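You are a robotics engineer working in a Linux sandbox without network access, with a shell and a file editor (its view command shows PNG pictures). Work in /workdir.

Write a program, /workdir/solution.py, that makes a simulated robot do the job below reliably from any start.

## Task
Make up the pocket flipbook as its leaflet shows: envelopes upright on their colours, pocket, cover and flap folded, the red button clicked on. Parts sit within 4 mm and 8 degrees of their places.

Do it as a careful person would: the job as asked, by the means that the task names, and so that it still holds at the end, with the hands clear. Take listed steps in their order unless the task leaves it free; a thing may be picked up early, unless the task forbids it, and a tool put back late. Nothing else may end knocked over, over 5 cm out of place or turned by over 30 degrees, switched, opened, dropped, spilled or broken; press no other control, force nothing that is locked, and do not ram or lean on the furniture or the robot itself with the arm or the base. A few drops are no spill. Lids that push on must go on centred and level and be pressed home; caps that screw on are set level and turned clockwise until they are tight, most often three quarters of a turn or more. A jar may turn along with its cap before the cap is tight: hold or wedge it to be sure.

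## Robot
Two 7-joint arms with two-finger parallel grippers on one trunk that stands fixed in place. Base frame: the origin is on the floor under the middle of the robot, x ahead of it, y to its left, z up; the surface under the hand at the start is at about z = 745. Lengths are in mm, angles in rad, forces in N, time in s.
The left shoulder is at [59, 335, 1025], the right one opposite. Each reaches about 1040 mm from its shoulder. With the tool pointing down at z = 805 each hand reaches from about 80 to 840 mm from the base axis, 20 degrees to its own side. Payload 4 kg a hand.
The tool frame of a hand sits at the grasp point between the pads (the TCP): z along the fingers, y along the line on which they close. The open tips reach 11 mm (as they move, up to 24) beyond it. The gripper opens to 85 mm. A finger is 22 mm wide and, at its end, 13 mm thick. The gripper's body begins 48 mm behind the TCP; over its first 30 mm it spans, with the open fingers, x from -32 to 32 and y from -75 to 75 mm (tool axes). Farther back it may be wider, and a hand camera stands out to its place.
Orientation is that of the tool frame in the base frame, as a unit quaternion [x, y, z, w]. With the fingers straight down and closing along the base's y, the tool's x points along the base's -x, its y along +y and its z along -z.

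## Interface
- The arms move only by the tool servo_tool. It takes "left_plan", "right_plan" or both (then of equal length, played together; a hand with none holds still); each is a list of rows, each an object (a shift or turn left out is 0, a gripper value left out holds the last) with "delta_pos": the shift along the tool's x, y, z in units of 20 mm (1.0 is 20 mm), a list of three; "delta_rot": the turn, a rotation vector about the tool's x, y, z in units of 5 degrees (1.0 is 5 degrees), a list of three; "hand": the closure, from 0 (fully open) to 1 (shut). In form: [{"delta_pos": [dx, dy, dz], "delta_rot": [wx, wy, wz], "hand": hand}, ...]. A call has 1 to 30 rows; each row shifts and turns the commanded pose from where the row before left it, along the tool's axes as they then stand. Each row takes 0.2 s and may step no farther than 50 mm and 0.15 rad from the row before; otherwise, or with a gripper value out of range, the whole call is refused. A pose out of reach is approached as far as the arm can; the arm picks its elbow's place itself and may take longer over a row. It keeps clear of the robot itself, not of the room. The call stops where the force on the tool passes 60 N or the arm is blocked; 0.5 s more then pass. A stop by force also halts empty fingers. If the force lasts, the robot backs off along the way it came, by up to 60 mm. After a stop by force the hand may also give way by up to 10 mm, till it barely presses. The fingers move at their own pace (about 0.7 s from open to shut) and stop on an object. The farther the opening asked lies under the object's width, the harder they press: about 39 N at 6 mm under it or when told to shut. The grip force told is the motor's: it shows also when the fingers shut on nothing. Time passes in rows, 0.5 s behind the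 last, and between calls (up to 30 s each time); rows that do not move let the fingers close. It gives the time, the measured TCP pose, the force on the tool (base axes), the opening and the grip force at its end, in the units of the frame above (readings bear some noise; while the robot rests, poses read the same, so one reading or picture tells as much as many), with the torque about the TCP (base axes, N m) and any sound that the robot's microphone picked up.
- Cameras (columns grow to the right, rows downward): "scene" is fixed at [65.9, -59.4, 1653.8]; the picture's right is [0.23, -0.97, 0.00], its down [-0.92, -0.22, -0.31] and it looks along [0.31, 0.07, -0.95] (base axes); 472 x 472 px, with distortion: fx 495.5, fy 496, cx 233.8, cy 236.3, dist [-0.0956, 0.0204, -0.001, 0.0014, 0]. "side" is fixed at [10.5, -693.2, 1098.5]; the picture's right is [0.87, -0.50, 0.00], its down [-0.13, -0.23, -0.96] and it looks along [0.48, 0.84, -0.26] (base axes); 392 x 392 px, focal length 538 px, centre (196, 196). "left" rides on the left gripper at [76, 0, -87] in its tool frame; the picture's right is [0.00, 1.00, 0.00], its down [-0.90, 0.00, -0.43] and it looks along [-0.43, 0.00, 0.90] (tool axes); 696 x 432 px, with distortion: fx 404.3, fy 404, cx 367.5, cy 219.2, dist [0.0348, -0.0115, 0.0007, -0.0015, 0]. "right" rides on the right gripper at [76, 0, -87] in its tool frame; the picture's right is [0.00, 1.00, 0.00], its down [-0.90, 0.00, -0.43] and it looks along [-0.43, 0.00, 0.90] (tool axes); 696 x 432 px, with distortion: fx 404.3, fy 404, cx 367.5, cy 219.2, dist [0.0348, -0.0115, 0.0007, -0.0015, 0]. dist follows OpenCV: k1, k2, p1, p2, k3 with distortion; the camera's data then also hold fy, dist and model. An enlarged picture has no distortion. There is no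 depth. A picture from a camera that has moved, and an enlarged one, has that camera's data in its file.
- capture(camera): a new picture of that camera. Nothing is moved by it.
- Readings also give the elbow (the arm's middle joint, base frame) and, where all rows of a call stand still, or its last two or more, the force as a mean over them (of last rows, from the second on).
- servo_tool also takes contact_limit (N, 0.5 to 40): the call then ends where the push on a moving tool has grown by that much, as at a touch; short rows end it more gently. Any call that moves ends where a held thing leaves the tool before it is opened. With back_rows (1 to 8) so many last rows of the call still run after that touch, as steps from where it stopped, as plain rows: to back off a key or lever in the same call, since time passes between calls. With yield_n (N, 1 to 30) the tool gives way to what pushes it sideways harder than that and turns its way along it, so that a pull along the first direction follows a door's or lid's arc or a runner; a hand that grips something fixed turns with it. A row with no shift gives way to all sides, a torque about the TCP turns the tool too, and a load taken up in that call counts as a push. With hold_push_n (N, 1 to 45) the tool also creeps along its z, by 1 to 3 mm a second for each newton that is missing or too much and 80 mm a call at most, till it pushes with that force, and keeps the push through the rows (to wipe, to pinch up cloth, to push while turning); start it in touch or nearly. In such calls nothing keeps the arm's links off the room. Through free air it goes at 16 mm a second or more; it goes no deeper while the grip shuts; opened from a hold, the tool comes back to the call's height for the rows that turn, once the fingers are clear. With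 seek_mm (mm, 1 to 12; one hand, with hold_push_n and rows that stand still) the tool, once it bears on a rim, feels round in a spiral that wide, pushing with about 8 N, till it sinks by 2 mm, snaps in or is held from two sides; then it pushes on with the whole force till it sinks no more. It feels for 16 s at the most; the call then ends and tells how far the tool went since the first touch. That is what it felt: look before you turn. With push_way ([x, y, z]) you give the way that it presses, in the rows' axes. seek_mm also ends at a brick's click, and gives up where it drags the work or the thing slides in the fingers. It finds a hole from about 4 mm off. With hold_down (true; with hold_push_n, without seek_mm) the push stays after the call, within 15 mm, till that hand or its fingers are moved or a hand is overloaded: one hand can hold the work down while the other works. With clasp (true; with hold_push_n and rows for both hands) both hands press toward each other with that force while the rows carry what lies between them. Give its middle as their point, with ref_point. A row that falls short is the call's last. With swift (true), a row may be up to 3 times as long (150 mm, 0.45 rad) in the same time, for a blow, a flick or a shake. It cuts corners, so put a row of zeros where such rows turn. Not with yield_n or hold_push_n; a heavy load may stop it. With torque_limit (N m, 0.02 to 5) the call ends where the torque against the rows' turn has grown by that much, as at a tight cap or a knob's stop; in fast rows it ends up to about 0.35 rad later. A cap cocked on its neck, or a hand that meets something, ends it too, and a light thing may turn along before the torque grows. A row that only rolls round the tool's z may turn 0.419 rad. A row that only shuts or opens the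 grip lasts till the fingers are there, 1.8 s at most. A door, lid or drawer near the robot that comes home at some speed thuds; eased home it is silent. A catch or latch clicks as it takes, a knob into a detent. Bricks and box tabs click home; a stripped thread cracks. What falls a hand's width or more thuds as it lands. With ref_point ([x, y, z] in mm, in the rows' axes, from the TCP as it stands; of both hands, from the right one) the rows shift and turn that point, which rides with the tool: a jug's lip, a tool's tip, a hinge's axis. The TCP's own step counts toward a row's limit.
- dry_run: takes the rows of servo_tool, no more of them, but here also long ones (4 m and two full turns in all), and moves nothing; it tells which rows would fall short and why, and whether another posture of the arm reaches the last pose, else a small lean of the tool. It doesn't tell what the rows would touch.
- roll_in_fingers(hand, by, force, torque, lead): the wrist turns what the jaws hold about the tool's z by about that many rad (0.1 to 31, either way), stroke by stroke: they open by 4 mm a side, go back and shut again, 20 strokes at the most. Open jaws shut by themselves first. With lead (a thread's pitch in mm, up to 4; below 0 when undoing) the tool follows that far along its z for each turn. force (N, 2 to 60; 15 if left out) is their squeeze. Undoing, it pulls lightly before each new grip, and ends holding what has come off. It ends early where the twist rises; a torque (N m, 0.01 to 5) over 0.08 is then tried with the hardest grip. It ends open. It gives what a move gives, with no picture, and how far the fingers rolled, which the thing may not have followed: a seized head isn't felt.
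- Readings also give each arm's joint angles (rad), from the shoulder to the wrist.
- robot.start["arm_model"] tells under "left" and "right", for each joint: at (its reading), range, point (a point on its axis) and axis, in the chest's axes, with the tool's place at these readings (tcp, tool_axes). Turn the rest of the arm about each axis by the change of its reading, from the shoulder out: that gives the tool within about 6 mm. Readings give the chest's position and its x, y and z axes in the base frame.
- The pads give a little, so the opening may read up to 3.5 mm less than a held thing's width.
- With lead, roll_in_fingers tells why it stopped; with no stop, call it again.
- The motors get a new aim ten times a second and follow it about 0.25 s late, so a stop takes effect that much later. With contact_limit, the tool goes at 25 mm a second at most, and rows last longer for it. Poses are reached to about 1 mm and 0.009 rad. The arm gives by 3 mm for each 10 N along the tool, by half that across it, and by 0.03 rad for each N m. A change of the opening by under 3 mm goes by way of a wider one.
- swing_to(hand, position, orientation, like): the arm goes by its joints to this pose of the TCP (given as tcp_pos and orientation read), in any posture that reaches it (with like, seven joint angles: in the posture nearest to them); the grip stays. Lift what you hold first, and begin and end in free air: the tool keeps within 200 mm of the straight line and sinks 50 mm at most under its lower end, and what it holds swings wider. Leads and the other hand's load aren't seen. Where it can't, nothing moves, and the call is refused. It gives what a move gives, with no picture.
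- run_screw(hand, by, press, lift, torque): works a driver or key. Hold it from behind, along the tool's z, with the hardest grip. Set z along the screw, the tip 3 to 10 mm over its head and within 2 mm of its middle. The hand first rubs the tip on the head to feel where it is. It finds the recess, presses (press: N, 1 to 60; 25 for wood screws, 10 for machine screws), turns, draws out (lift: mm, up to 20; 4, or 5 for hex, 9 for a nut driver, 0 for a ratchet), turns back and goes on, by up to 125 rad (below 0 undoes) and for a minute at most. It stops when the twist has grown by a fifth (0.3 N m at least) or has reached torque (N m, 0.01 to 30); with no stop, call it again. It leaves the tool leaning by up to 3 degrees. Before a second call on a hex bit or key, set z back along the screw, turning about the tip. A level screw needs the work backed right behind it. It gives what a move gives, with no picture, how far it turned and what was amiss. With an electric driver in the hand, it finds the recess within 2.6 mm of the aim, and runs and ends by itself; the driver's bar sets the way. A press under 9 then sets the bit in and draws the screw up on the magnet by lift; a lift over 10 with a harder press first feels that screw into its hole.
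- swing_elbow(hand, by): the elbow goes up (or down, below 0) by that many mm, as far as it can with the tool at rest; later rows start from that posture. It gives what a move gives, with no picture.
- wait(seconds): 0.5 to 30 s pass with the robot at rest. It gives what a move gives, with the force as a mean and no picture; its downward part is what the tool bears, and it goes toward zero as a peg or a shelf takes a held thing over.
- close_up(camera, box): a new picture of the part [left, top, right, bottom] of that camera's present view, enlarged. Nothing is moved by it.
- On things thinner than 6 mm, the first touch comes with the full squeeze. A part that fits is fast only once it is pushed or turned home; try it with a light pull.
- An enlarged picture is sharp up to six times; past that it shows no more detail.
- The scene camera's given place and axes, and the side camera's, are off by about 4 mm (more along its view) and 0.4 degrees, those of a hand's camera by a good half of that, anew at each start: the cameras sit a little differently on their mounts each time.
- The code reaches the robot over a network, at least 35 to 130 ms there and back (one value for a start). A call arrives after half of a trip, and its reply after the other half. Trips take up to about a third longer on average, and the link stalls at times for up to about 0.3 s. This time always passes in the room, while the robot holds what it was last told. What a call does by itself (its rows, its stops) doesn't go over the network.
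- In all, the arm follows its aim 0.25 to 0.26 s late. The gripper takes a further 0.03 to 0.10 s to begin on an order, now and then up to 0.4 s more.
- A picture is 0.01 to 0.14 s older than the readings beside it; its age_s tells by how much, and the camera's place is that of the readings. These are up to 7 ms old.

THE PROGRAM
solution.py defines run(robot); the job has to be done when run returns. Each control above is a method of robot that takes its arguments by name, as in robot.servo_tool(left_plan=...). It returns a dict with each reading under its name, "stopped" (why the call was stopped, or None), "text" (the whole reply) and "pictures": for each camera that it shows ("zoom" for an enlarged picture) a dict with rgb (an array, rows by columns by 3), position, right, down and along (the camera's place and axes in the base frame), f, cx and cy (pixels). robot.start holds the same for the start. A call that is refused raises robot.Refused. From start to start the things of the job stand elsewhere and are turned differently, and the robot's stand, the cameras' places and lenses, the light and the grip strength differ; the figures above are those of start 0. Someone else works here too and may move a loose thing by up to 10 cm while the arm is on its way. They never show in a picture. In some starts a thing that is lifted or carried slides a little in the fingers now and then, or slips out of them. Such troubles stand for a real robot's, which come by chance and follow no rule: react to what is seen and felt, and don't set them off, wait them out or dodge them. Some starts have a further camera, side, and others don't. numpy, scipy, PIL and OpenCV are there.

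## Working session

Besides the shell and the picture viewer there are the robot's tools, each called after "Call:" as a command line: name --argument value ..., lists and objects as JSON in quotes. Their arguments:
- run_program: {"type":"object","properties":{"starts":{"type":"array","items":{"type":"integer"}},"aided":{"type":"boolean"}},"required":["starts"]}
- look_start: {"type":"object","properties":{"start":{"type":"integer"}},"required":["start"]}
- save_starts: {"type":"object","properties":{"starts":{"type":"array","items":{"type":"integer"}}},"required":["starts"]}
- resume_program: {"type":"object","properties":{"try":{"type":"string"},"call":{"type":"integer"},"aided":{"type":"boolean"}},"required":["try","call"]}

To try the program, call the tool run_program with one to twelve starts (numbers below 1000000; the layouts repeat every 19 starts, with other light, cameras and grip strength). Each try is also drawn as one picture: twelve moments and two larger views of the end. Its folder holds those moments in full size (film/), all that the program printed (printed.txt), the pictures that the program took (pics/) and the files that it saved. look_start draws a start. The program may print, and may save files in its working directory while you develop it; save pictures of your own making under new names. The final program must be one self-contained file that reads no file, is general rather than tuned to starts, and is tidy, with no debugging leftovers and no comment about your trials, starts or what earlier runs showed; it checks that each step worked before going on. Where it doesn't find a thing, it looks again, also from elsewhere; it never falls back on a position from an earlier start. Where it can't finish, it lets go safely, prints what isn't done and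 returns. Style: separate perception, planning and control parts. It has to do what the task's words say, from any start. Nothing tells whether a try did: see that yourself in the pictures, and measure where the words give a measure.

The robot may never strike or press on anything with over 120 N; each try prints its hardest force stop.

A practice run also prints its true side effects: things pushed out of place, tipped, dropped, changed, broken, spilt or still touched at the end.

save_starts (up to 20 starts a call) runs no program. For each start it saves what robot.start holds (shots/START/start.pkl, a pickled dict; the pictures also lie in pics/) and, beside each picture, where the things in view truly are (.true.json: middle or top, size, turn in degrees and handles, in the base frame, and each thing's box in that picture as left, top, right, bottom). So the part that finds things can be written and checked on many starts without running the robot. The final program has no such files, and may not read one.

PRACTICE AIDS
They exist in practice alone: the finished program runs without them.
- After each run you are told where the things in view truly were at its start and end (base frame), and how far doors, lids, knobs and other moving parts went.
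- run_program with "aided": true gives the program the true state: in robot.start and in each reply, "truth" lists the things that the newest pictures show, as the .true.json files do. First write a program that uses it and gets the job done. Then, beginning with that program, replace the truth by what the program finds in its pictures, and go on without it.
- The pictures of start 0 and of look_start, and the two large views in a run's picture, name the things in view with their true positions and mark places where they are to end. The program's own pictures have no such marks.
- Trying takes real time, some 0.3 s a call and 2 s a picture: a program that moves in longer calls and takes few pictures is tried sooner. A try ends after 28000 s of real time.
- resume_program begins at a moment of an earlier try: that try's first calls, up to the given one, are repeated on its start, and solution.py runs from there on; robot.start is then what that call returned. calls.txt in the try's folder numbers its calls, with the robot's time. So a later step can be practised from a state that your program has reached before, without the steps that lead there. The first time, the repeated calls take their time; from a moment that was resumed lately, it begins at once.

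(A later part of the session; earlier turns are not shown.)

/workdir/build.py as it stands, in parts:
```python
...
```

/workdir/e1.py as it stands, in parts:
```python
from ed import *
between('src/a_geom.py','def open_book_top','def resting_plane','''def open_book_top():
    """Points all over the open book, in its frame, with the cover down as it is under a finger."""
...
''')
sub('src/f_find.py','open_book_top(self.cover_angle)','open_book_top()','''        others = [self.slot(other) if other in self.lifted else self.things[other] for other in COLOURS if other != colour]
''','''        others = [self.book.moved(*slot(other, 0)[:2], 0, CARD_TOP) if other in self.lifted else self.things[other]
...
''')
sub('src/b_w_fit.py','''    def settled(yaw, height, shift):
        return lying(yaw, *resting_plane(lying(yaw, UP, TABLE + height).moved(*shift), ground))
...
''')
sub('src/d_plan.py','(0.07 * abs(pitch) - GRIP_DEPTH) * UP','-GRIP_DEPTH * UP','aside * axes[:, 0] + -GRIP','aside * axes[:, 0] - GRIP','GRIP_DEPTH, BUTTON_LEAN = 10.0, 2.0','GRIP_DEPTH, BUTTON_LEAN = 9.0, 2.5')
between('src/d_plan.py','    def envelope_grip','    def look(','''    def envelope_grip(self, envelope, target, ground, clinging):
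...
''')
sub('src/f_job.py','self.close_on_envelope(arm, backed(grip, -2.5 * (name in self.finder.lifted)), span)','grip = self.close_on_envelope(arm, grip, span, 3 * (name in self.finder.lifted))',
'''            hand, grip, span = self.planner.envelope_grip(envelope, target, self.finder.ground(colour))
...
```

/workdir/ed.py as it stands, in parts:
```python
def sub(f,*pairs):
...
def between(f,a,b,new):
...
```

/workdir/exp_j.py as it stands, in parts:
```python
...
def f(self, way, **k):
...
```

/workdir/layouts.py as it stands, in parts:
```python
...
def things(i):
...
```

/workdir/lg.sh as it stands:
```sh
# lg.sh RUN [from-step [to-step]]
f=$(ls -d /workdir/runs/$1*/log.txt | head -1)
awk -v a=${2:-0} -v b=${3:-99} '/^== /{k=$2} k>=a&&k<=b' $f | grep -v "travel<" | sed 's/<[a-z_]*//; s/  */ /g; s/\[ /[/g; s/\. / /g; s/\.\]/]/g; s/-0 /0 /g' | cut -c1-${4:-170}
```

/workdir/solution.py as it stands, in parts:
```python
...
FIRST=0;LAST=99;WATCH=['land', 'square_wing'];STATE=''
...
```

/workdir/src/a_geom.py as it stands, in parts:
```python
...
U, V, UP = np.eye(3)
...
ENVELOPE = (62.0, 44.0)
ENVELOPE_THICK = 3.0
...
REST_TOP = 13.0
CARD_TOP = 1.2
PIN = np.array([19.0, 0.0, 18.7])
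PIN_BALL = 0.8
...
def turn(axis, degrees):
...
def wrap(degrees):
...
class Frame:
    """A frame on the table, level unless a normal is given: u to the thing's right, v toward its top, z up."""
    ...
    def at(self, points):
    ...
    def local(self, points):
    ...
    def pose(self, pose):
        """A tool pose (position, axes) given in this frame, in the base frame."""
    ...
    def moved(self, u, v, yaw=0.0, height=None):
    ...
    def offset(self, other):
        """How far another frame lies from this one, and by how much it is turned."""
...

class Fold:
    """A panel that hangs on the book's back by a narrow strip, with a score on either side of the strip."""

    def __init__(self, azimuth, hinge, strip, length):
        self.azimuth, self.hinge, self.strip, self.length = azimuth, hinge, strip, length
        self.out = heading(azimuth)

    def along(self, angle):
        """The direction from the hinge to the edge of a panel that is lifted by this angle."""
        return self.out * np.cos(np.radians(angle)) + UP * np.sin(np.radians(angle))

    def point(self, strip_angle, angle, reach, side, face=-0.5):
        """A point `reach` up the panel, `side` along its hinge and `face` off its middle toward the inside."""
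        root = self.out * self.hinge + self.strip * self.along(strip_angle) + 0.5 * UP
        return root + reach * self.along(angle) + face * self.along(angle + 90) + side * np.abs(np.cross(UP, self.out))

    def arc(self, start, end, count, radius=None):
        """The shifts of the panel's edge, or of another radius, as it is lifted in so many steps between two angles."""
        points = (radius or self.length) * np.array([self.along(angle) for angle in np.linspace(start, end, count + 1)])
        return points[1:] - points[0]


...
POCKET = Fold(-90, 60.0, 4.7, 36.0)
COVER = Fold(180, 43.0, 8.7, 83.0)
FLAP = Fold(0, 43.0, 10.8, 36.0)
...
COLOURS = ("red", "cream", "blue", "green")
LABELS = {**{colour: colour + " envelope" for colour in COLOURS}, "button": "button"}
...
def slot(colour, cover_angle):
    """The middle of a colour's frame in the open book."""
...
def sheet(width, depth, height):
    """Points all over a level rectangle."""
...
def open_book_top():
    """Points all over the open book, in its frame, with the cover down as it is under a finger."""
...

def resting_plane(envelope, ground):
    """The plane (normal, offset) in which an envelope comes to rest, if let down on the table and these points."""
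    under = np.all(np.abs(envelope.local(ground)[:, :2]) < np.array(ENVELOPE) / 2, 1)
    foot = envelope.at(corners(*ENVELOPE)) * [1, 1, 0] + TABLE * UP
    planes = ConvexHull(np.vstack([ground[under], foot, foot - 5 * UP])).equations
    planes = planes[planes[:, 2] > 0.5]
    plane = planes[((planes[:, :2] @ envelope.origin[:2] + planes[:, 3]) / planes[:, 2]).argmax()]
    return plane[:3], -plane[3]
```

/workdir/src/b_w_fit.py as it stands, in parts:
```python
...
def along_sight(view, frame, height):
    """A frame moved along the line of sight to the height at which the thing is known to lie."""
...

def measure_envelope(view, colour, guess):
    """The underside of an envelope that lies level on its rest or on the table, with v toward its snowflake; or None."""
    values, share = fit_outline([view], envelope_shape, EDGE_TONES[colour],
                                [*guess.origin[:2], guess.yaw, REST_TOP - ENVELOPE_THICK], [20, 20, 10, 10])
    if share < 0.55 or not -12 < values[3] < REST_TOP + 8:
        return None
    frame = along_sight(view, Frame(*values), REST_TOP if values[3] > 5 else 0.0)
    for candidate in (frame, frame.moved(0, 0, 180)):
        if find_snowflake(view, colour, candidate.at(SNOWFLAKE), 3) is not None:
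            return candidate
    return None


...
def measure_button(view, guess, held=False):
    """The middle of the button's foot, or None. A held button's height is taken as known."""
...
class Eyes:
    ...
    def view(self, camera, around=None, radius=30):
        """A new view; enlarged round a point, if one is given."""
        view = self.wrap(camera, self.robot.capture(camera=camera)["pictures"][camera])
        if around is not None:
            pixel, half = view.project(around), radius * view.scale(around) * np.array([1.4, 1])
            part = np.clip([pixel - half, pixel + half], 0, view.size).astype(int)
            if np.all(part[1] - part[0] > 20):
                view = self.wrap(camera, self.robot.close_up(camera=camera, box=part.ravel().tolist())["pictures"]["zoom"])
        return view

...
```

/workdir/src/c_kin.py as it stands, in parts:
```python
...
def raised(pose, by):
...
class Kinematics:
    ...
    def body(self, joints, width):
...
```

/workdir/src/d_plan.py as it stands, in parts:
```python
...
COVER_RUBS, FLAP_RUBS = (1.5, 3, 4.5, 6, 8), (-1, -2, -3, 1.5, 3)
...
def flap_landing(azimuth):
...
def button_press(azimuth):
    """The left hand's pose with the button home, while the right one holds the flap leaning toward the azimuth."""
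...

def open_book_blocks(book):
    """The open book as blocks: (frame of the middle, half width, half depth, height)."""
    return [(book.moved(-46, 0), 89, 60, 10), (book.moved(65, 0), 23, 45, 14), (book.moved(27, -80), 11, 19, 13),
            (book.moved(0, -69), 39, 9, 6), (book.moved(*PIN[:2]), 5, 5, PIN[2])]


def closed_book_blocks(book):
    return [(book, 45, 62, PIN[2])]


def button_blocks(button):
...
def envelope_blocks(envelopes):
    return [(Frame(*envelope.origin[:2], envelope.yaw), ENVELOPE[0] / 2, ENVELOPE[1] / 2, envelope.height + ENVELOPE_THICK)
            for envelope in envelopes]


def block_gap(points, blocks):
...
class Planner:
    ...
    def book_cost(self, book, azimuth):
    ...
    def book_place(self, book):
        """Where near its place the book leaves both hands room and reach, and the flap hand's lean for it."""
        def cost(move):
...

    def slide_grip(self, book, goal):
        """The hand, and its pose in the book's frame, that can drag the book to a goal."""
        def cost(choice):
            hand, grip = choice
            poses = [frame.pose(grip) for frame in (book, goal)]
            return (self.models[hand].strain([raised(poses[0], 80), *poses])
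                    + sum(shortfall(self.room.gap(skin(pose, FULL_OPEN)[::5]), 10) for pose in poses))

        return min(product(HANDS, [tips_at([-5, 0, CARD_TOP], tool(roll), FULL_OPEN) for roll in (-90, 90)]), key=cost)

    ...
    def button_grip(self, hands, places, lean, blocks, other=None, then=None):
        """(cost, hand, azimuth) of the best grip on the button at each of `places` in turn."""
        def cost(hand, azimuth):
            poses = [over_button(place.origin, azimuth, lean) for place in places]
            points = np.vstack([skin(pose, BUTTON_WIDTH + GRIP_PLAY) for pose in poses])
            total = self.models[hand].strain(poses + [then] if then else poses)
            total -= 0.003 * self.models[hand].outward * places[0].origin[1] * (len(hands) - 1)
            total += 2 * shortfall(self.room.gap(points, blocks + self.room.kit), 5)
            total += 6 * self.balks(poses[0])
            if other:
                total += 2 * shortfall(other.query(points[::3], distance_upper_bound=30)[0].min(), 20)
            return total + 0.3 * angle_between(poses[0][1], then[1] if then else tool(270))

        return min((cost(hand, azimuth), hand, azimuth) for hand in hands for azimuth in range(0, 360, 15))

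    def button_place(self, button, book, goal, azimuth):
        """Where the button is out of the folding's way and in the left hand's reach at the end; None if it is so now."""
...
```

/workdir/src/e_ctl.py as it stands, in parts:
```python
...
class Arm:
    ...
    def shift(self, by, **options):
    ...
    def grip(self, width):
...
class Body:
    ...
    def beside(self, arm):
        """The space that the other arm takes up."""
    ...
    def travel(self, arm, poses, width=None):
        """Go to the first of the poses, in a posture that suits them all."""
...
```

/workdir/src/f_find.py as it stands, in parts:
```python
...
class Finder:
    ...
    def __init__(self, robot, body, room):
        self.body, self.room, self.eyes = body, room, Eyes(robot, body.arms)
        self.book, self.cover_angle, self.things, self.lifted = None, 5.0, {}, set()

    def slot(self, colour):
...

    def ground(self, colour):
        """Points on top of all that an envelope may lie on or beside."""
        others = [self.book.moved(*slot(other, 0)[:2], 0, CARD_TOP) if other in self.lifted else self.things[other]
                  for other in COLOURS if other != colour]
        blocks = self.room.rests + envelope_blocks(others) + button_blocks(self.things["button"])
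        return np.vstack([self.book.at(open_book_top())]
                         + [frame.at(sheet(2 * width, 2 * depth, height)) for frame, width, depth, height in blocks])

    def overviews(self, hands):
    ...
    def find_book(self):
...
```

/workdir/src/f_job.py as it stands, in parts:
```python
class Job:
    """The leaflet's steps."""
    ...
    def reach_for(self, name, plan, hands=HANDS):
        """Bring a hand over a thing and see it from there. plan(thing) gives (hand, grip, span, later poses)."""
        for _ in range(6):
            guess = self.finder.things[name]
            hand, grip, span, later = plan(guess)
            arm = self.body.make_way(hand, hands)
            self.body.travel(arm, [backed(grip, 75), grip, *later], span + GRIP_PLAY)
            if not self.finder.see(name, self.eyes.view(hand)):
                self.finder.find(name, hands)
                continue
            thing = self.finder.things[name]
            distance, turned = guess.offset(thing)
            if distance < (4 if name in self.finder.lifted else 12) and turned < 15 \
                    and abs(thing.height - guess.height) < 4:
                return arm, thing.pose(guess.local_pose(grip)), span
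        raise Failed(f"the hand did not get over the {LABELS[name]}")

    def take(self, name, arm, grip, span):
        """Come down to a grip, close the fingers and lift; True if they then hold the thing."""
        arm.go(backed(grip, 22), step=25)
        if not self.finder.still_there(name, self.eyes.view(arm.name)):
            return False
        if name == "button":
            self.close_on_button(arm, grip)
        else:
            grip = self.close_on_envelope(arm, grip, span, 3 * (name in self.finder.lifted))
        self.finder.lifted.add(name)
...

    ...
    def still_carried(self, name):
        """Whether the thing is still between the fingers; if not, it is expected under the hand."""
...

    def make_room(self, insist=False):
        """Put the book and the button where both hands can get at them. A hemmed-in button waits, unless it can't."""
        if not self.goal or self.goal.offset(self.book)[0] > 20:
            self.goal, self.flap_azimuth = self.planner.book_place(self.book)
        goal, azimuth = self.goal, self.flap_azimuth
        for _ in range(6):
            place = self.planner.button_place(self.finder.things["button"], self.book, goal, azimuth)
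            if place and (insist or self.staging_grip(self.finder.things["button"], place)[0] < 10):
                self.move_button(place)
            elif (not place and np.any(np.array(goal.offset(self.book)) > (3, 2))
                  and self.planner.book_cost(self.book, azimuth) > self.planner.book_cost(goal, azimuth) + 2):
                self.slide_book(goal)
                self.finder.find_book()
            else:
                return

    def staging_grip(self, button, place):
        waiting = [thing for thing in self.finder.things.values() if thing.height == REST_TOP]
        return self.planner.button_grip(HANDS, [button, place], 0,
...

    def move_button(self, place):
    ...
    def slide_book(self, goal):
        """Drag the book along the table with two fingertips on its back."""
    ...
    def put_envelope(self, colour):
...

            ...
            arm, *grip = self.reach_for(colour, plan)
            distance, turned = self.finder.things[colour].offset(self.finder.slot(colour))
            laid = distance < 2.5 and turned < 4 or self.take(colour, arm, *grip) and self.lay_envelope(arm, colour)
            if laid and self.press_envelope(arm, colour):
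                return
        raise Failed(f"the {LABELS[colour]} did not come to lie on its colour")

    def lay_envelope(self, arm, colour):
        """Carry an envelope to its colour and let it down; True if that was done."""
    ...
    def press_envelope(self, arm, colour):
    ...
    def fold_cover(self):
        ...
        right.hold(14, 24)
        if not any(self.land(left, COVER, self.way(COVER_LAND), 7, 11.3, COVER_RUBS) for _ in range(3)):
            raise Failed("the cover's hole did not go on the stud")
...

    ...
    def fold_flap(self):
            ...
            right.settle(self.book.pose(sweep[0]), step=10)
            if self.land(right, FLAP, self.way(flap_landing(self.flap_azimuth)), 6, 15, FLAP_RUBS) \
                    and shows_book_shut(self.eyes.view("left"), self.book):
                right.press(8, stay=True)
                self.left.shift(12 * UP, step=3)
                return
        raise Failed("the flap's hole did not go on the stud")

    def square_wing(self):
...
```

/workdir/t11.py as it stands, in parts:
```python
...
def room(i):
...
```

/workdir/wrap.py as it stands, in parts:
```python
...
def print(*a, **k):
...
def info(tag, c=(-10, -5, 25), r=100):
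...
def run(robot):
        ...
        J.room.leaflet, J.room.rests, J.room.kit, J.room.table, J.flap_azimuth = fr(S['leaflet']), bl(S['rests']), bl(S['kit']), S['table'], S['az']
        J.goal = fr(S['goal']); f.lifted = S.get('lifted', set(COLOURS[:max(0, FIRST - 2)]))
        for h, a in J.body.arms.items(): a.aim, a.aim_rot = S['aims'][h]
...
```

```bash
cd /workdir && cp -r src old/src_078 && python - <<'E'
from ed import *
sub('src/a_geom.py',
'''def resting_plane(''','''def closed_book_top():
    """Points all over the closed book, in its frame."""
    return np.vstack([sheet(2 * COVER.hinge, 2 * POCKET.hinge, SHUT_COVER),
                      sheet(FLAP.length, 90, SHUT_FLAP) + (FLAP.hinge - FLAP.length / 2) * U])


def resting_plane(''',
'CARD_TOP = 1.2\n','CARD_TOP, SHUT_COVER, SHUT_FLAP = 1.2, 10.3, 12.5\n')
sub('src/f_find.py',
'''        self.book, self.cover_angle, self.things, self.lifted = None, 5.0, {}, set()
''','''        self.book, self.cover_angle, self.shut = None, 5.0, False
        self.things, self.lifted = {}, set()
''',
'''    def ground(self, colour):
        """Points on top of all that an envelope may lie on or beside."""
        others = [self.book.moved(*slot(other, 0)[:2], 0, CARD_TOP) if other in self.lifted else self.things[other]
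                  for other in COLOURS if other != colour]
        blocks = self.room.rests + envelope_blocks(others) + button_blocks(self.things["button"])
        return np.vstack([self.book.at(open_book_top())]
                         + [frame.at(sheet(2 * width, 2 * depth, height)) for frame, width, depth, height in blocks])
''','''    def ground(self, name):
        """Points on top of all that a thing may lie on or beside."""
        book, blocks = self.book.at(closed_book_top() if self.shut else open_book_top()), list(self.room.rests)
        for other in set() if self.shut else set(LABELS) - {name}:
            if other == "button":
                blocks += button_blocks(self.things[other])
            elif other in self.lifted:
                blocks += envelope_blocks([self.book.moved(*slot(other, 0)[:2], 0, CARD_TOP)])
            else:
                blocks += envelope_blocks([self.things[other]])
        return np.vstack([book] + [frame.at(sheet(2 * width, 2 * depth, top)) for frame, width, depth, top in blocks])
''',
'''            if name == "button":
                return measure_button(view, Frame(*guess.origin[:2], 0))
''','''            if name == "button":
                button = measure_button(view, Frame(*guess.origin[:2], 0))
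                return standing(view, button, self.ground(name)) if button and name in self.lifted else button
''')
sub('src/b_w_fit.py',
'''def measure_envelope(view, colour, guess):
    """The underside of an envelope that lies level on its rest or on the table, with v toward its snowflake; or None."""
''','''def standing(view, frame, ground):
    """A small thing, measured as if on the table, moved along the line of sight to where it meets these points."""
    for height in np.arange(REST_TOP + ENVELOPE_THICK, 0, -0.5):
        foot = along_sight(view, frame, height)
        if np.any((np.linalg.norm(ground[:, :2] - foot.origin[:2], axis=1) < 3) & (ground[:, 2] > foot.origin[2])):
            return foot
    return frame


def measure_envelope(view, colour, guess):
    """The underside of an envelope lying level on its rest or the table, with v toward its snowflake; or None."""
''',
'''                view = self.wrap(camera, self.robot.close_up(camera=camera, box=part.ravel().tolist())["pictures"]["zoom"])
''','''                reply = self.robot.close_up(camera=camera, box=part.ravel().tolist())
                view = self.wrap(camera, reply["pictures"]["zoom"])
''')
sub('src/d_plan.py',
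'''def open_book_blocks(book):''','''def pin_blocks(book):
    return [(book.moved(*PIN[:2]), 5, 5, PIN[2])]


def open_book_blocks(book):''',
'''(book.moved(0, -69), 39, 9, 6), (book.moved(*PIN[:2]), 5, 5, PIN[2])]''','''(book.moved(0, -69), 39, 9, 6), *pin_blocks(book)]''',
'''    return [(book, 45, 62, PIN[2])]''','''    return [(book, 45, 62, PIN[2]), *pin_blocks(book)]''',
'''    return [(Frame(*envelope.origin[:2], envelope.yaw), ENVELOPE[0] / 2, ENVELOPE[1] / 2, envelope.height + ENVELOPE_THICK)
            for envelope in envelopes]''','''    return [(Frame(*envelope.origin[:2], envelope.yaw), *np.divide(ENVELOPE, 2), envelope.height + ENVELOPE_THICK)
            for envelope in envelopes]''',
'''        """(cost, hand, azimuth) of the best grip on the button at each of `places` in turn."""
''','''        """(cost, hand, azimuth) of the best grip on the button at each of `places`, clear of the blocks beside it."""
''',
'''        return min((cost(hand, azimuth), hand, azimuth) for hand in hands''','''        if places[0].height:
            blocks = [block for block in blocks if block_gap(places[0].origin[None], [block]) > 1]
        return min((cost(hand, azimuth), hand, azimuth) for hand in hands''')
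between('src/f_job.py','    def make_room(','    def staging_grip(','''    def make_room(self, insist=False):
        """Put the book and the button where both hands can get at them. A hemmed-in button waits, unless it can't."""
        if not self.goal or self.goal.offset(self.book)[0] > 20:
            self.goal, self.flap_azimuth = self.planner.book_place(self.book)
        for _ in range(8):
            book, button = self.book, self.finder.things["button"]
            place = self.planner.button_place(button, book, self.goal, self.flap_azimuth)
            if place and (insist or button.height or self.staging_grip(button, place)[0] < 10):
                self.move_button(place)
            elif not place and self.planner.worth_sliding(book, self.goal, self.flap_azimuth):
                self.slide_book(self.goal)
                self.finder.find_book()
                if book.near(self.book, 3, 1.5):
                    self.goal = self.book
            else:
                return

''')
sub('src/a_geom.py','''

class Fold:''','''
    def near(self, other, distance, degrees, height=np.inf):
        return np.all(np.less((*self.offset(other), abs(other.height - self.height)), (distance, degrees, height)))


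class Fold:''')
sub('src/d_plan.py','''    def slide_grip(self''','''    def worth_sliding(self, book, goal, azimuth):
        return not book.near(goal, 3, 2) and self.book_cost(book, azimuth) > self.book_cost(goal, azimuth) + 2

    def slide_grip(self''')
sub('src/f_job.py','''            distance, turned = guess.offset(thing)
            if distance < (4 if name in self.finder.lifted else 12) and turned < 15 \\
                    and abs(thing.height - guess.height) < 4:
''','''            if thing.near(guess, 4 if name in self.finder.lifted else 12, 15, 4):
''',
'''            distance, turned = self.finder.things[colour].offset(self.finder.slot(colour))
            laid = distance < 2.5 and turned < 4 or self.take(colour, arm, *grip) and self.lay_envelope(arm, colour)
            if laid and self.press_envelope(arm, colour):
                return
''','''            laid = (self.finder.things[colour].near(self.finder.slot(colour), 2.5, 4, 3)
                    or self.take(colour, arm, *grip) and self.lay_envelope(arm, colour))
            if laid and self.press_envelope(arm, colour):
                return
''',
'''                self.left.shift(12 * UP, step=3)
                return
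''','''                self.left.shift(12 * UP, step=3)
                self.finder.shut = True
                return
''',
'''7, 11.3, COVER_RUBS)''','''7, SHUT_COVER + 1, COVER_RUBS)''',
'''flap_landing(self.flap_azimuth)), 6, 15, FLAP_RUBS)''','''flap_landing(self.flap_azimuth)), 6, SHUT_FLAP + 2.5, FLAP_RUBS)''')
sub('wrap.py',"f.lifted = S.get('lifted', set(COLOURS[:max(0, FIRST - 2)]))","f.lifted = S.get('lifted', set(COLOURS[:max(0, FIRST - 2)])); f.shut = FIRST > 8")
E
python build.py final; awk 'length>120{print FILENAME": "FNR": "length}' src/[a-f]_*.py; cat exp_j.py | head -30
```

```text
src/d_plan.py: 67: 121
src/d_plan.py: 321: 121
src/d_plan.py: 363: 122
src/d_plan.py: 368: 121
_f = Arm.follow
def f(self, way, **k):
    if len(way) == len(SPINE_BEND) and self.name == 'left' and k.get('step') == 3 and self.width > 3 and self.width < 6:
        for part in (way[:1], way[1:-1], way[-1:]):
            r = _f(self, part, **k); print('  part', J.book.local(self.pos + self.rot @ [0, 0, 24]), J.book.local(part[-1][0] + part[-1][1] @ [0, 0, 24]), self.force @ J.book.rot); info('step')
        return r
    return _f(self, way, **k)
Arm.follow = f
```

```bash
cd /workdir && cat > exp_drop.py <<'E'

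# own drop test: lets the button fall once over the open book and once over the closed one
DROPS = set()
_take = Job.take
def take_drop(self, name, arm, grip, span):
    r = _take(self, name, arm, grip, span)
    key = self.finder.shut
    if r and name == 'button' and key not in DROPS:
        DROPS.add(key); rng = np.random.default_rng(int(abs(self.book.origin[0]) * 1000) + key)
        if key:
            press = self.book.pose(button_press(self.flap_azimuth)); self.body.travel(arm, [raised(press, 45), press])
            uv = np.array([rng.uniform(-70, -5), rng.uniform(5, 70), 0]); arm.shift(self.book.rot @ uv, step=20)
        else:
            uv = np.array([rng.uniform(-130, 80), rng.uniform(-80, 50), 0])
            arm.shift(8 * UP); arm.shift((self.book.at(uv) - arm.pos) * [1, 1, 0], step=20)
        arm.grip(span + 3); info('drop')
        print('   DROP', key, uv, [(self.book.local(t['centre']), t['tilt']) for t in INFO if 'button' in t['name']][:1])
        if not self.still_carried('button'): return False
    return r
Job.take = take_drop
E
python build.py dev exp=exp_drop.py; python mock.py 1 2>&1 | tail -5
```

```text
1/14 ok swings 48 btn [ -64. -158.]->[-85.  85.] 4s []
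1/15 ok swings 47 btn [196. 146.]->[-85.  85.] 5s []
1/16 ok swings 44 btn [106.  51.]->[-85. -85.] 5s []
1/17 ok swings 41 btn [ -31. -153.]->[-85.  85.] 4s []
1/18 ok swings 43 btn [ 81. -90.]->[-85.  85.] 4s []
```

Call:
run_program --starts '[116,124,125,117,111,112]' --aided true

```text
start 116: the program ran to its end; ended at 756 s after 371 calls; force stops 0; side effects: none; picture: runs/079_start116/film.png
truly, at the start (base frame, mm): scored flipbook middle [360.0, -34.0, 755.0], turned -102.0 degrees; hook-backed envelope middle [371.0, 179.0, 759.0], turned -90.0 degrees; hook-backed envelope middle [322.0, -186.0, 759.0], turned -90.0 degrees; hook-backed envelope middle [408.0, -186.0, 759.0], turned -90.0 degrees; hook-backed envelope middle [285.0, 180.0, 759.0], turned -90.0 degrees; closure button middle [268.0, -116.0, 751.0], turned 43.0 degrees; pocket flipbook leaflet middle [570.0, -16.0, 878.0], turned -95.0 degrees; tall fir half middle [531.0, 310.0, 797.0], turned -90.0 degrees; scored flipbook cover middle [379.0, 58.0, 751.0], turned to 6.9 degrees (shut 90.0, open 0.0); window wall middle [469.0, 330.0, 780.0], turned -90.0 degrees; snowy roof middle [372.0, 298.0, 775.0], turned -90.0 degrees; scored flipbook spine middle [370.0, 13.0, 746.0], turned to -0.0 degrees (shut 90.0, open 0.0); envelope rest middle [328.0, 179.0, 751.0], turned 0.0 degrees; gable wall middle [531.0, 394.0, 806.0], turned -90.0 degrees; envelope rest middle [365.0, -186.0, 751.0], turned 0.0 degrees; scored flipbook closure flap middle [345.0, -102.0, 752.0], turned to 22.0 degrees (shut 90.0, open 0.0)
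truly, at the end (base frame, mm): scored flipbook middle [364.0, -39.0, 755.0], turned -95.0 degrees; hook-backed envelope middle [396.0, -40.0, 753.0], turned 85.0 degrees; hook-backed envelope middle [334.0, -34.0, 753.0], turned 85.0 degrees; hook-backed envelope middle [395.0, -42.0, 748.0], turned -95.0 degrees; hook-backed envelope middle [334.0, -36.0, 748.0], turned -95.0 degrees; closure button middle [362.0, -58.0, 764.0], turned -90.0 degrees; door wall middle [469.0, 498.0, 796.0], turned -90.0 degrees; short fir half middle [469.0, 414.0, 785.0], turned -90.0 degrees; snowy roof middle [372.0, 298.0, 775.0], turned -90.0 degrees; village base middle [300.0, 530.0, 754.0], turned -90.0 degrees; window wall middle [469.0, 330.0, 780.0], turned -90.0 degrees; battery tea light middle [270.0, 305.0, 763.0], turned -90.0 degrees; gable wall middle [531.0, 394.0, 806.0], turned -90.0 degrees; window wall middle [469.0, 582.0, 790.0], turned -90.0 degrees; window wall middle [531.0, 478.0, 790.0], turned -90.0 degrees; tall fir half middle [531.0, 310.0, 797.0], turned -90.0 degrees
truly, parts that move: scored flipbook cover turns from 90 (shut) to 0 (open) degrees: 6.9 at the start, 2.9 to 105.6 on the way, 90.2 at the end; scored flipbook spine turns from 90 (shut) to 0 (open) degrees: -0 at the start, -3.2 to 90.3 on the way, 89.6 at the end; scored flipbook closure flap turns from 90 (shut) to 0 (open) degrees: 22 at the start, -0.2 to 82.9 on the way, 80.9 at the end; scored flipbook gusset turns from 90 (shut) to 0 (open) degrees: -0 at the start, -0 to 85.9 on the way, 76.3 at the end; scored flipbook pocket turns from 90 (shut) to 0 (open) degrees: 20 at the start, 19.1 to 103.2 on the way, 102.4 at the end; scored flipbook wing turns from 90 (shut) to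 0 (open) degrees: -0 at the start, -2 to 103.5 on the way, 97.9 at the end
ALL DONE 371 756.1

start 124: the program ran to its end; ended at 612 s after 352 calls; force stops 0; side effects: none; picture: runs/079_start124/film.png
truly, at the start (base frame, mm): scored flipbook middle [428.0, 43.0, 755.0], turned -67.0 degrees; hook-backed envelope middle [527.0, 235.0, 759.0], turned -103.0 degrees; hook-backed envelope middle [409.0, -123.0, 759.0], turned -86.0 degrees; hook-backed envelope middle [495.0, -117.0, 759.0], turned -86.0 degrees; hook-backed envelope middle [443.0, 255.0, 759.0], turned -103.0 degrees; closure button middle [338.0, -78.0, 751.0], turned -162.0 degrees; envelope rest middle [452.0, -120.0, 751.0], turned 4.0 degrees; scored flipbook closure flap middle [455.0, -22.0, 752.0], turned to 22.0 degrees (shut 90.0, open 0.0); snowy roof middle [472.0, 348.0, 775.0], turned -90.0 degrees; pocket flipbook leaflet middle [707.0, 24.0, 878.0], turned -95.0 degrees; scored flipbook wing middle [447.0, -2.0, 746.0], turned to -0.0 degrees (shut 90.0, open 0.0); envelope rest middle [485.0, 245.0, 751.0], turned -13.0 degrees; window wall middle [569.0, 380.0, 780.0], turned -90.0 degrees; battery tea light middle [370.0, 355.0, 763.0], turned -90.0 degrees; tall fir half middle [631.0, 360.0, 797.0], turned -90.0 degrees; scored flipbook pocket middle [360.0, 3.0, 751.0], turned to 20.0 degrees (shut 90.0, open 0.0)
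truly, at the end (base frame, mm): scored flipbook middle [427.0, 39.0, 755.0], turned -67.0 degrees; hook-backed envelope middle [455.0, 52.0, 753.0], turned 112.0 degrees; hook-backed envelope middle [398.0, 29.0, 753.0], turned 113.0 degrees; hook-backed envelope middle [456.0, 51.0, 748.0], turned -67.0 degrees; hook-backed envelope middle [400.0, 28.0, 748.0], turned -68.0 degrees; closure button middle [434.0, 21.0, 764.0], turned -171.0 degrees; battery tea light middle [370.0, 355.0, 763.0], turned -90.0 degrees; snowy roof middle [472.0, 348.0, 775.0], turned -90.0 degrees; village base middle [400.0, 580.0, 754.0], turned -90.0 degrees; short fir half middle [569.0, 464.0, 785.0], turned -90.0 degrees; window wall middle [569.0, 380.0, 780.0], turned -90.0 degrees; envelope rest middle [485.0, 245.0, 751.0], turned -13.0 degrees; gable wall middle [631.0, 444.0, 806.0], turned -90.0 degrees; tall fir half middle [631.0, 360.0, 797.0], turned -90.0 degrees; card holder middle [600.0, 580.0, 752.0], turned -90.0 degrees; envelope rest middle [452.0, -120.0, 751.0], turned 4.0 degrees
truly, parts that move: scored flipbook closure flap turns from 90 (shut) to 0 (open) degrees: 22 at the start, -0.1 to 83 on the way, 81 at the end; scored flipbook wing turns from 90 (shut) to 0 (open) degrees: -0 at the start, -2.1 to 98 on the way, 97.9 at the end; scored flipbook pocket turns from 90 (shut) to 0 (open) degrees: 20 at the start, 17.8 to 94.3 on the way, 85.5 at the end; scored flipbook gusset turns from 90 (shut) to 0 (open) degrees: -0 at the start, -0 to 100.6 on the way, 93.5 at the end; scored flipbook spine turns from 90 (shut) to 0 (open) degrees: -0 at the start, -3.2 to 94.2 on the way, 93.9 at the end; scored flipbook cover turns from 90 (shut) to 0 (open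) degrees: 6.9 at the start, 2.9 to 105 on the way, 85.9 at the end
ALL DONE 352 611.6

start 125: the program ran to its end; ended at 684 s after 328 calls; force stops 0; side effects: none; picture: runs/079_start125/film.png
truly, at the start (base frame, mm): scored flipbook middle [373.0, -65.0, 755.0], turned -92.0 degrees; hook-backed envelope middle [446.0, 160.0, 759.0], turned -91.0 degrees; hook-backed envelope middle [263.0, -203.0, 759.0], turned -93.0 degrees; hook-backed envelope middle [349.0, -208.0, 759.0], turned -93.0 degrees; hook-backed envelope middle [360.0, 162.0, 759.0], turned -91.0 degrees; closure button middle [480.0, 88.0, 751.0], turned -111.0 degrees; pocket flipbook leaflet middle [658.0, 9.0, 878.0], turned -76.0 degrees; tall fir half middle [531.0, 310.0, 797.0], turned -90.0 degrees; envelope rest middle [403.0, 161.0, 751.0], turned -1.0 degrees; window wall middle [469.0, 330.0, 780.0], turned -90.0 degrees; scored flipbook closure flap middle [370.0, -135.0, 752.0], turned to 22.0 degrees (shut 90.0, open 0.0); envelope rest middle [306.0, -206.0, 751.0], turned -3.0 degrees; snowy roof middle [372.0, 298.0, 775.0], turned -90.0 degrees; scored flipbook cover middle [375.0, 29.0, 751.0], turned to 6.9 degrees (shut 90.0, open 0.0); scored flipbook wing middle [371.0, -113.0, 746.0], turned to -0.0 degrees (shut 90.0, open 0.0); gable wall middle [531.0, 394.0, 806.0], turned -90.0 degrees
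truly, at the end (base frame, mm): scored flipbook middle [371.0, -49.0, 755.0], turned -93.0 degrees; hook-backed envelope middle [404.0, -49.0, 753.0], turned 87.0 degrees; hook-backed envelope middle [341.0, -47.0, 753.0], turned 87.0 degrees; hook-backed envelope middle [402.0, -50.0, 748.0], turned -93.0 degrees; hook-backed envelope middle [341.0, -48.0, 748.0], turned -93.0 degrees; closure button middle [370.0, -68.0, 764.0], turned -81.0 degrees; door wall middle [469.0, 498.0, 796.0], turned -90.0 degrees; short fir half middle [469.0, 414.0, 785.0], turned -90.0 degrees; snowy roof middle [372.0, 298.0, 775.0], turned -90.0 degrees; village base middle [300.0, 530.0, 754.0], turned -90.0 degrees; window wall middle [469.0, 330.0, 780.0], turned -90.0 degrees; gable wall middle [531.0, 394.0, 806.0], turned -90.0 degrees; battery tea light middle [270.0, 305.0, 763.0], turned -90.0 degrees; window wall middle [469.0, 582.0, 790.0], turned -90.0 degrees; window wall middle [531.0, 478.0, 790.0], turned -90.0 degrees; tall fir half middle [531.0, 310.0, 797.0], turned -90.0 degrees
truly, parts that move: scored flipbook closure flap turns from 90 (shut) to 0 (open) degrees: 22 at the start, -0.1 to 83 on the way, 80.9 at the end; scored flipbook cover turns from 90 (shut) to 0 (open) degrees: 6.9 at the start, 2.8 to 100.9 on the way, 85.7 at the end; scored flipbook wing turns from 90 (shut) to 0 (open) degrees: -0 at the start, -2.2 to 98 on the way, 97.9 at the end; scored flipbook spine turns from 90 (shut) to 0 (open) degrees: -0 at the start, -3.2 to 94.4 on the way, 94.1 at the end; scored flipbook gusset turns from 90 (shut) to 0 (open) degrees: -0 at the start, -0 to 92.7 on the way, 89.4 at the end; scored flipbook pocket turns from 90 (shut) to 0 (open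) degrees: 20 at the start, 18.6 to 95.5 on the way, 89.5 at the end
ALL DONE 328 683.2

start 117: the program ran to its end; ended at 748 s after 388 calls; force stops 0; side effects: none; picture: runs/079_start117/film.png
truly, at the start (base frame, mm): scored flipbook middle [452.0, -33.0, 755.0], turned -86.0 degrees; hook-backed envelope middle [480.0, 137.0, 759.0], turned -80.0 degrees; hook-backed envelope middle [407.0, -233.0, 759.0], turned -90.0 degrees; hook-backed envelope middle [493.0, -233.0, 759.0], turned -90.0 degrees; hook-backed envelope middle [395.0, 122.0, 759.0], turned -80.0 degrees; closure button middle [461.0, -136.0, 751.0], turned -157.0 degrees; snowy roof middle [472.0, 248.0, 775.0], turned -90.0 degrees; window wall middle [569.0, 280.0, 780.0], turned -90.0 degrees; tall fir half middle [631.0, 260.0, 797.0], turned -90.0 degrees; envelope rest middle [438.0, 129.0, 751.0], turned 10.0 degrees; gable wall middle [631.0, 344.0, 806.0], turned -90.0 degrees; short fir half middle [569.0, 364.0, 785.0], turned -90.0 degrees; envelope rest middle [450.0, -233.0, 751.0], turned 0.0 degrees; battery tea light middle [370.0, 255.0, 763.0], turned -90.0 degrees; scored flipbook cover middle [446.0, 60.0, 751.0], turned to 6.9 degrees (shut 90.0, open 0.0); pocket flipbook leaflet middle [668.0, -84.0, 878.0], turned -90.0 degrees
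truly, at the end (base frame, mm): scored flipbook middle [461.0, -63.0, 755.0], turned -87.0 degrees; hook-backed envelope middle [493.0, -60.0, 753.0], turned 94.0 degrees; hook-backed envelope middle [429.0, -63.0, 753.0], turned 93.0 degrees; hook-backed envelope middle [493.0, -61.0, 748.0], turned -88.0 degrees; hook-backed envelope middle [430.0, -64.0, 748.0], turned -87.0 degrees; closure button middle [462.0, -82.0, 764.0], turned 36.0 degrees; village base middle [400.0, 480.0, 754.0], turned -90.0 degrees; battery tea light middle [370.0, 255.0, 763.0], turned -90.0 degrees; door wall middle [569.0, 448.0, 796.0], turned -90.0 degrees; snowy roof middle [472.0, 248.0, 775.0], turned -90.0 degrees; short fir half middle [569.0, 364.0, 785.0], turned -90.0 degrees; envelope rest middle [450.0, -233.0, 751.0], turned 0.0 degrees; window wall middle [569.0, 280.0, 780.0], turned -90.0 degrees; window wall middle [631.0, 428.0, 790.0], turned -90.0 degrees; gable wall middle [631.0, 344.0, 806.0], turned -90.0 degrees; card holder middle [600.0, 480.0, 752.0], turned -90.0 degrees
truly, parts that move: scored flipbook cover turns from 90 (shut) to 0 (open) degrees: 6.9 at the start, 2.8 to 106.7 on the way, 94.2 at the end; scored flipbook closure flap turns from 90 (shut) to 0 (open) degrees: 22 at the start, -0.1 to 82.9 on the way, 81 at the end; scored flipbook wing turns from 90 (shut) to 0 (open) degrees: -0 at the start, -2 to 101.1 on the way, 97.9 at the end; scored flipbook spine turns from 90 (shut) to 0 (open) degrees: -0 at the start, -3.2 to 86.7 on the way, 85.5 at the end; scored flipbook gusset turns from 90 (shut) to 0 (open) degrees: -0 at the start, -0 to 93.8 on the way, 88.7 at the end; scored flipbook pocket turns from 90 (shut) to 0 (open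) degrees: 20 at the start, 19.2 to 96.5 on the way, 90.2 at the end
ALL DONE 388 748.0

start 111: the program ran to its end; ended at 361 s after 145 calls; force stops 0; side effects: none; picture: runs/079_start111/film.png
truly, at the start (base frame, mm): scored flipbook middle [429.0, -41.0, 755.0], turned -100.0 degrees; hook-backed envelope middle [398.0, 151.0, 759.0], turned -88.0 degrees; hook-backed envelope middle [331.0, -211.0, 759.0], turned -110.0 degrees; hook-backed envelope middle [412.0, -240.0, 759.0], turned -110.0 degrees; hook-backed envelope middle [312.0, 148.0, 759.0], turned -88.0 degrees; closure button middle [368.0, -125.0, 751.0], turned 73.0 degrees; envelope rest middle [372.0, -226.0, 751.0], turned -20.0 degrees; scored flipbook cover middle [444.0, 51.0, 751.0], turned to 6.9 degrees (shut 90.0, open 0.0); snowy roof middle [422.0, 248.0, 775.0], turned -90.0 degrees; pocket flipbook leaflet middle [629.0, -63.0, 878.0], turned -86.0 degrees; envelope rest middle [355.0, 150.0, 751.0], turned 2.0 degrees; scored flipbook spine middle [437.0, 6.0, 746.0], turned to -0.0 degrees (shut 90.0, open 0.0); window wall middle [519.0, 280.0, 780.0], turned -90.0 degrees; scored flipbook closure flap middle [417.0, -110.0, 752.0], turned to 22.0 degrees (shut 90.0, open 0.0); tall fir half middle [581.0, 260.0, 797.0], turned -90.0 degrees; scored flipbook gusset middle [367.0, -30.0, 746.0], turned to -0.0 degrees (shut 90.0, open 0.0)
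truly, at the end (base frame, mm): scored flipbook middle [429.0, -41.0, 755.0], turned -100.0 degrees; hook-backed envelope middle [398.0, 151.0, 759.0], turned -88.0 degrees; hook-backed envelope middle [331.0, -211.0, 759.0], turned -110.0 degrees; hook-backed envelope middle [412.0, -240.0, 759.0], turned -110.0 degrees; hook-backed envelope middle [312.0, 148.0, 759.0], turned -88.0 degrees; closure button middle [445.0, -48.0, 755.0], turned -139.0 degrees; village base middle [350.0, 480.0, 754.0], turned -90.0 degrees; door wall middle [519.0, 448.0, 796.0], turned -90.0 degrees; short fir half middle [519.0, 364.0, 785.0], turned -90.0 degrees; window wall middle [519.0, 532.0, 790.0], turned -90.0 degrees; battery tea light middle [320.0, 255.0, 763.0], turned -90.0 degrees; snowy roof middle [422.0, 248.0, 775.0], turned -90.0 degrees; window wall middle [581.0, 428.0, 790.0], turned -90.0 degrees; window wall middle [519.0, 280.0, 780.0], turned -90.0 degrees; envelope rest middle [372.0, -226.0, 751.0], turned -20.0 degrees; gable wall middle [581.0, 344.0, 806.0], turned -90.0 degrees
truly, parts that move: scored flipbook cover turns from 90 (shut) to 0 (open) degrees: 6.9 at the start, 6.9 to 6.9 on the way, 6.9 at the end; scored flipbook spine turns from 90 (shut) to 0 (open) degrees: -0 at the start, -0 to -0 on the way, -0 at the end; scored flipbook closure flap turns from 90 (shut) to 0 (open) degrees: 22 at the start, 22 to 22 on the way, 22 at the end; scored flipbook gusset turns from 90 (shut) to 0 (open) degrees: -0 at the start, -0 to -0 on the way, -0 at the end; scored flipbook wing turns from 90 (shut) to 0 (open) degrees: -0 at the start, -0 to -0 on the way, -0 at the end; scored flipbook pocket turns from 90 (shut) to 0 (open) degrees: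 20 at the start, 20 to 20 on the way, 20 at the end
FAILED making room the hand did not get over the button

start 112: the program ran to its end; ended at 608 s after 410 calls; force stops 0; side effects: none; picture: runs/079_start112/film.png
truly, at the start (base frame, mm): scored flipbook middle [437.0, -16.0, 755.0], turned -104.0 degrees; hook-backed envelope middle [440.0, 177.0, 759.0], turned -70.0 degrees; hook-backed envelope middle [452.0, -202.0, 759.0], turned -75.0 degrees; hook-backed envelope middle [535.0, -180.0, 759.0], turned -75.0 degrees; hook-backed envelope middle [360.0, 147.0, 759.0], turned -70.0 degrees; closure button middle [317.0, -11.0, 751.0], turned 150.0 degrees; envelope rest middle [493.0, -191.0, 751.0], turned 15.0 degrees; snowy roof middle [472.0, 298.0, 775.0], turned -90.0 degrees; scored flipbook cover middle [459.0, 75.0, 751.0], turned to 6.9 degrees (shut 90.0, open 0.0); envelope rest middle [400.0, 162.0, 751.0], turned 20.0 degrees; window wall middle [569.0, 330.0, 780.0], turned -90.0 degrees; tall fir half middle [631.0, 310.0, 797.0], turned -90.0 degrees; pocket flipbook leaflet middle [710.0, 7.0, 878.0], turned -88.0 degrees; scored flipbook spine middle [448.0, 31.0, 746.0], turned to -0.0 degrees (shut 90.0, open 0.0); scored flipbook closure flap middle [420.0, -84.0, 752.0], turned to 22.0 degrees (shut 90.0, open 0.0); battery tea light middle [370.0, 305.0, 763.0], turned -90.0 degrees
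truly, at the end (base frame, mm): scored flipbook middle [436.0, -20.0, 755.0], turned -105.0 degrees; hook-backed envelope middle [468.0, -24.0, 755.0], turned 75.0 degrees; hook-backed envelope middle [408.0, -9.0, 755.0], turned 75.0 degrees; hook-backed envelope middle [466.0, -28.0, 748.0], turned -105.0 degrees; hook-backed envelope middle [407.0, -11.0, 748.0], turned -105.0 degrees; closure button middle [525.0, -44.0, 751.0], turned 61.0 degrees; village base middle [400.0, 530.0, 754.0], turned -90.0 degrees; battery tea light middle [370.0, 305.0, 763.0], turned -90.0 degrees; snowy roof middle [472.0, 298.0, 775.0], turned -90.0 degrees; door wall middle [569.0, 498.0, 796.0], turned -90.0 degrees; short fir half middle [569.0, 414.0, 785.0], turned -90.0 degrees; window wall middle [569.0, 330.0, 780.0], turned -90.0 degrees; window wall middle [569.0, 582.0, 790.0], turned -90.0 degrees; gable wall middle [631.0, 394.0, 806.0], turned -90.0 degrees; window wall middle [631.0, 478.0, 790.0], turned -90.0 degrees; envelope rest middle [400.0, 162.0, 751.0], turned 20.0 degrees
truly, parts that move: scored flipbook cover turns from 90 (shut) to 0 (open) degrees: 6.9 at the start, 2.8 to 108.8 on the way, 97 at the end; scored flipbook spine turns from 90 (shut) to 0 (open) degrees: -0 at the start, -3.2 to 82.8 on the way, 80.4 at the end; scored flipbook closure flap turns from 90 (shut) to 0 (open) degrees: 22 at the start, -0.1 to 83 on the way, 48.2 at the end; scored flipbook wing turns from 90 (shut) to 0 (open) degrees: -0 at the start, -1.8 to 98.4 on the way, 55.9 at the end; scored flipbook gusset turns from 90 (shut) to 0 (open) degrees: -0 at the start, -0 to 82.4 on the way, 68.1 at the end; scored flipbook pocket turns from 90 (shut) to 0 (open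) degrees: 20 at the start, 20 to 110.9 on the way, 106.4 at the end
FAILED the button the button did not find the stud
```

```bash
cd /workdir && ls runs/079_start111 | grep -v "^v[0-9]\|^i[0-9]" ; grep -h DROP runs/079_*/log.txt; sh lg.sh 079_start111 1 1 | cut -c1-130 | head -50
```

```text
calls.txt
film
film.png
log.txt
pics
printed.txt
solution.py
state0.pkl
state1.pkl
   DROP False [-16.4  31.9   0. ] [(array([ 4.6, 15.3, 10. ]), 85)]
   DROP False [-35.5  38.6   0. ] [(array([-33.8,  40. ,   7. ]), 0)]
   DROP True [-11.6  59.9   0. ] [(array([ 5.4, 90.9,  6. ]), 180)]
   DROP False [-46.2 -56.8   0. ] [(array([-45.3, -55.2,   8. ]), 1)]
   DROP True [-5.9 43.4  0. ] [(array([ 7.8, 50.7, 16. ]), 0)]
   DROP False [  5.8 -44.1   0. ] [(array([  4.2, -42.8,  10. ]), 0)]
   DROP True [-5.  37.9  0. ] [(array([13.4, 39. , 18. ]), 1)]
   DROP False [-60.1 -60.1   0. ] [(array([-56.7, -62.4,   8. ]), 12)]
   DROP True [-41.2  34.9   0. ] [(array([-22.8,  34.4,  16. ]), 0)]
   DROP True [-17.2  28.9   0. ] [(array([-3.3, 30.4, 17. ]), 5)]
== 1 making room @call 29 t=105
 book_place [0 0] 0 -90 0.1
 button_place [93.1 -45.6] [-85 -85]
 32 see button True (369.1,-124.9,0.0,h0) err [-1.1 -0.1] 73.0 z4 t0
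 40 close_on_button r grip [93.4 -45.8 4.2] F [0 0 -0] w18.1/38
 44 take_drop r grip [-15.7 33 32.5] F [-1 1 -0] w20.5/0
 # drop g0 p20 s0 c7 w0 f22 [0.3 -0.7 0 ] -0.2 0 (r-247.2 v17.8 n43.5 t-7) (r132.7 v-63.9 n-2.5 t-7) (r-232.8 v-67.0 n41.8 t-7) (r
 DROP False [-16.4 31.9 0 ] [(array([4.6, 15.3, 10 ]), 85)]
 50 see button False (464.9,-31.0,0.0,h30) err [-19.9 -17 ] -139.0 z8 t84
 54 see button False (447.8,-48.8,0.0,h0) err [-2.8 0.8] -139.0 z8 t84
 59 see button True (445.1,-51.7,0.0,h1) err [-0.1 3.7] -139.0 z8 t84
 button_place [8.1 17 ] [-85 -85]
 63 see button False (445.1,-51.7,0.0,h1) err [-0.1 3.7] -139.0 z8 t84
 66 see button True (447.7,-48.6,0.0,h1) err [-2.7 0.6] -139.0 z8 t84
 69 see button False (447.7,-48.6,0.0,h1) err [-2.7 0.6] -139.0 z8 t84
 72 see button False (447.7,-48.6,0.0,h1) err [-2.7 0.6] -139.0 z8 t84
 76 see button False (447.8,-50.8,0.0,h0) err [-2.8 2.8] -139.0 z8 t84
 81 see button True (445.1,-51.6,0.0,h1) err [-0.1 3.6] -139.0 z8 t84
 85 see button False (445.1,-51.6,0.0,h1) err [-0.1 3.6] -139.0 z8 t84
 88 see button True (447.5,-48.4,0.0,h1) err [-2.5 0.4] -139.0 z8 t84
 91 see button False (447.5,-48.4,0.0,h1) err [-2.5 0.4] -139.0 z8 t84
 94 see button False (447.5,-48.4,0.0,h1) err [-2.5 0.4] -139.0 z8 t84
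 98 see button False (447.8,-50.8,0.0,h0) err [-2.8 2.8] -139.0 z8 t84
 103 see button False (553.8,315.2,0.0,h0) err [-108.8 -363.2] -139.0 z8 t84
 106 see button False (553.8,315.2,0.0,h0) err [-108.8 -363.2] -139.0 z8 t84
 110 see button False (525.8,267.2,0.0,h0) err [-80.8 -315.2] -139.0 z8 t84
 112 see button False (525.8,267.2,0.0,h0) err [-80.8 -315.2] -139.0 z8 t84
 118 see button False (389.8,133.2,0.0,h0) err [55.2 -181.2] -139.0 z8 t84
 120 see button True (445.9,-51.3,0.0,h1) err [-0.9 3.3] -139.0 z8 t84
 124 see button False (445.9,-51.3,0.0,h1) err [-0.9 3.3] -139.0 z8 t84
 127 see button True (447.3,-48.5,0.0,h1) err [-2.3 0.5] -139.0 z8 t84
 130 see button False (447.3,-48.5,0.0,h1) err [-2.3 0.5] -139.0 z8 t84
 133 see button False (447.3,-48.5,0.0,h1) err [-2.3 0.5] -139.0 z8 t84
 137 see button False (447.8,-50.8,0.0,h0) err [-2.8 2.8] -139.0 z8 t84
 142 see button True (444.9,-51.6,0.0,h1) err [0.1 3.6] -139.0 z8 t84
FAILED making room the hand did not get over the button
 # failed g0 p20 s0 c7 w0 f22 [0.3 -0.7 0 ] -0.2 0 (r-247.2 v17.8 n43.5 t-7) (r132.7 v-63.9 n-2.5 t-7) (r-232.8 v-67.0 n41.8 t-7) 
```

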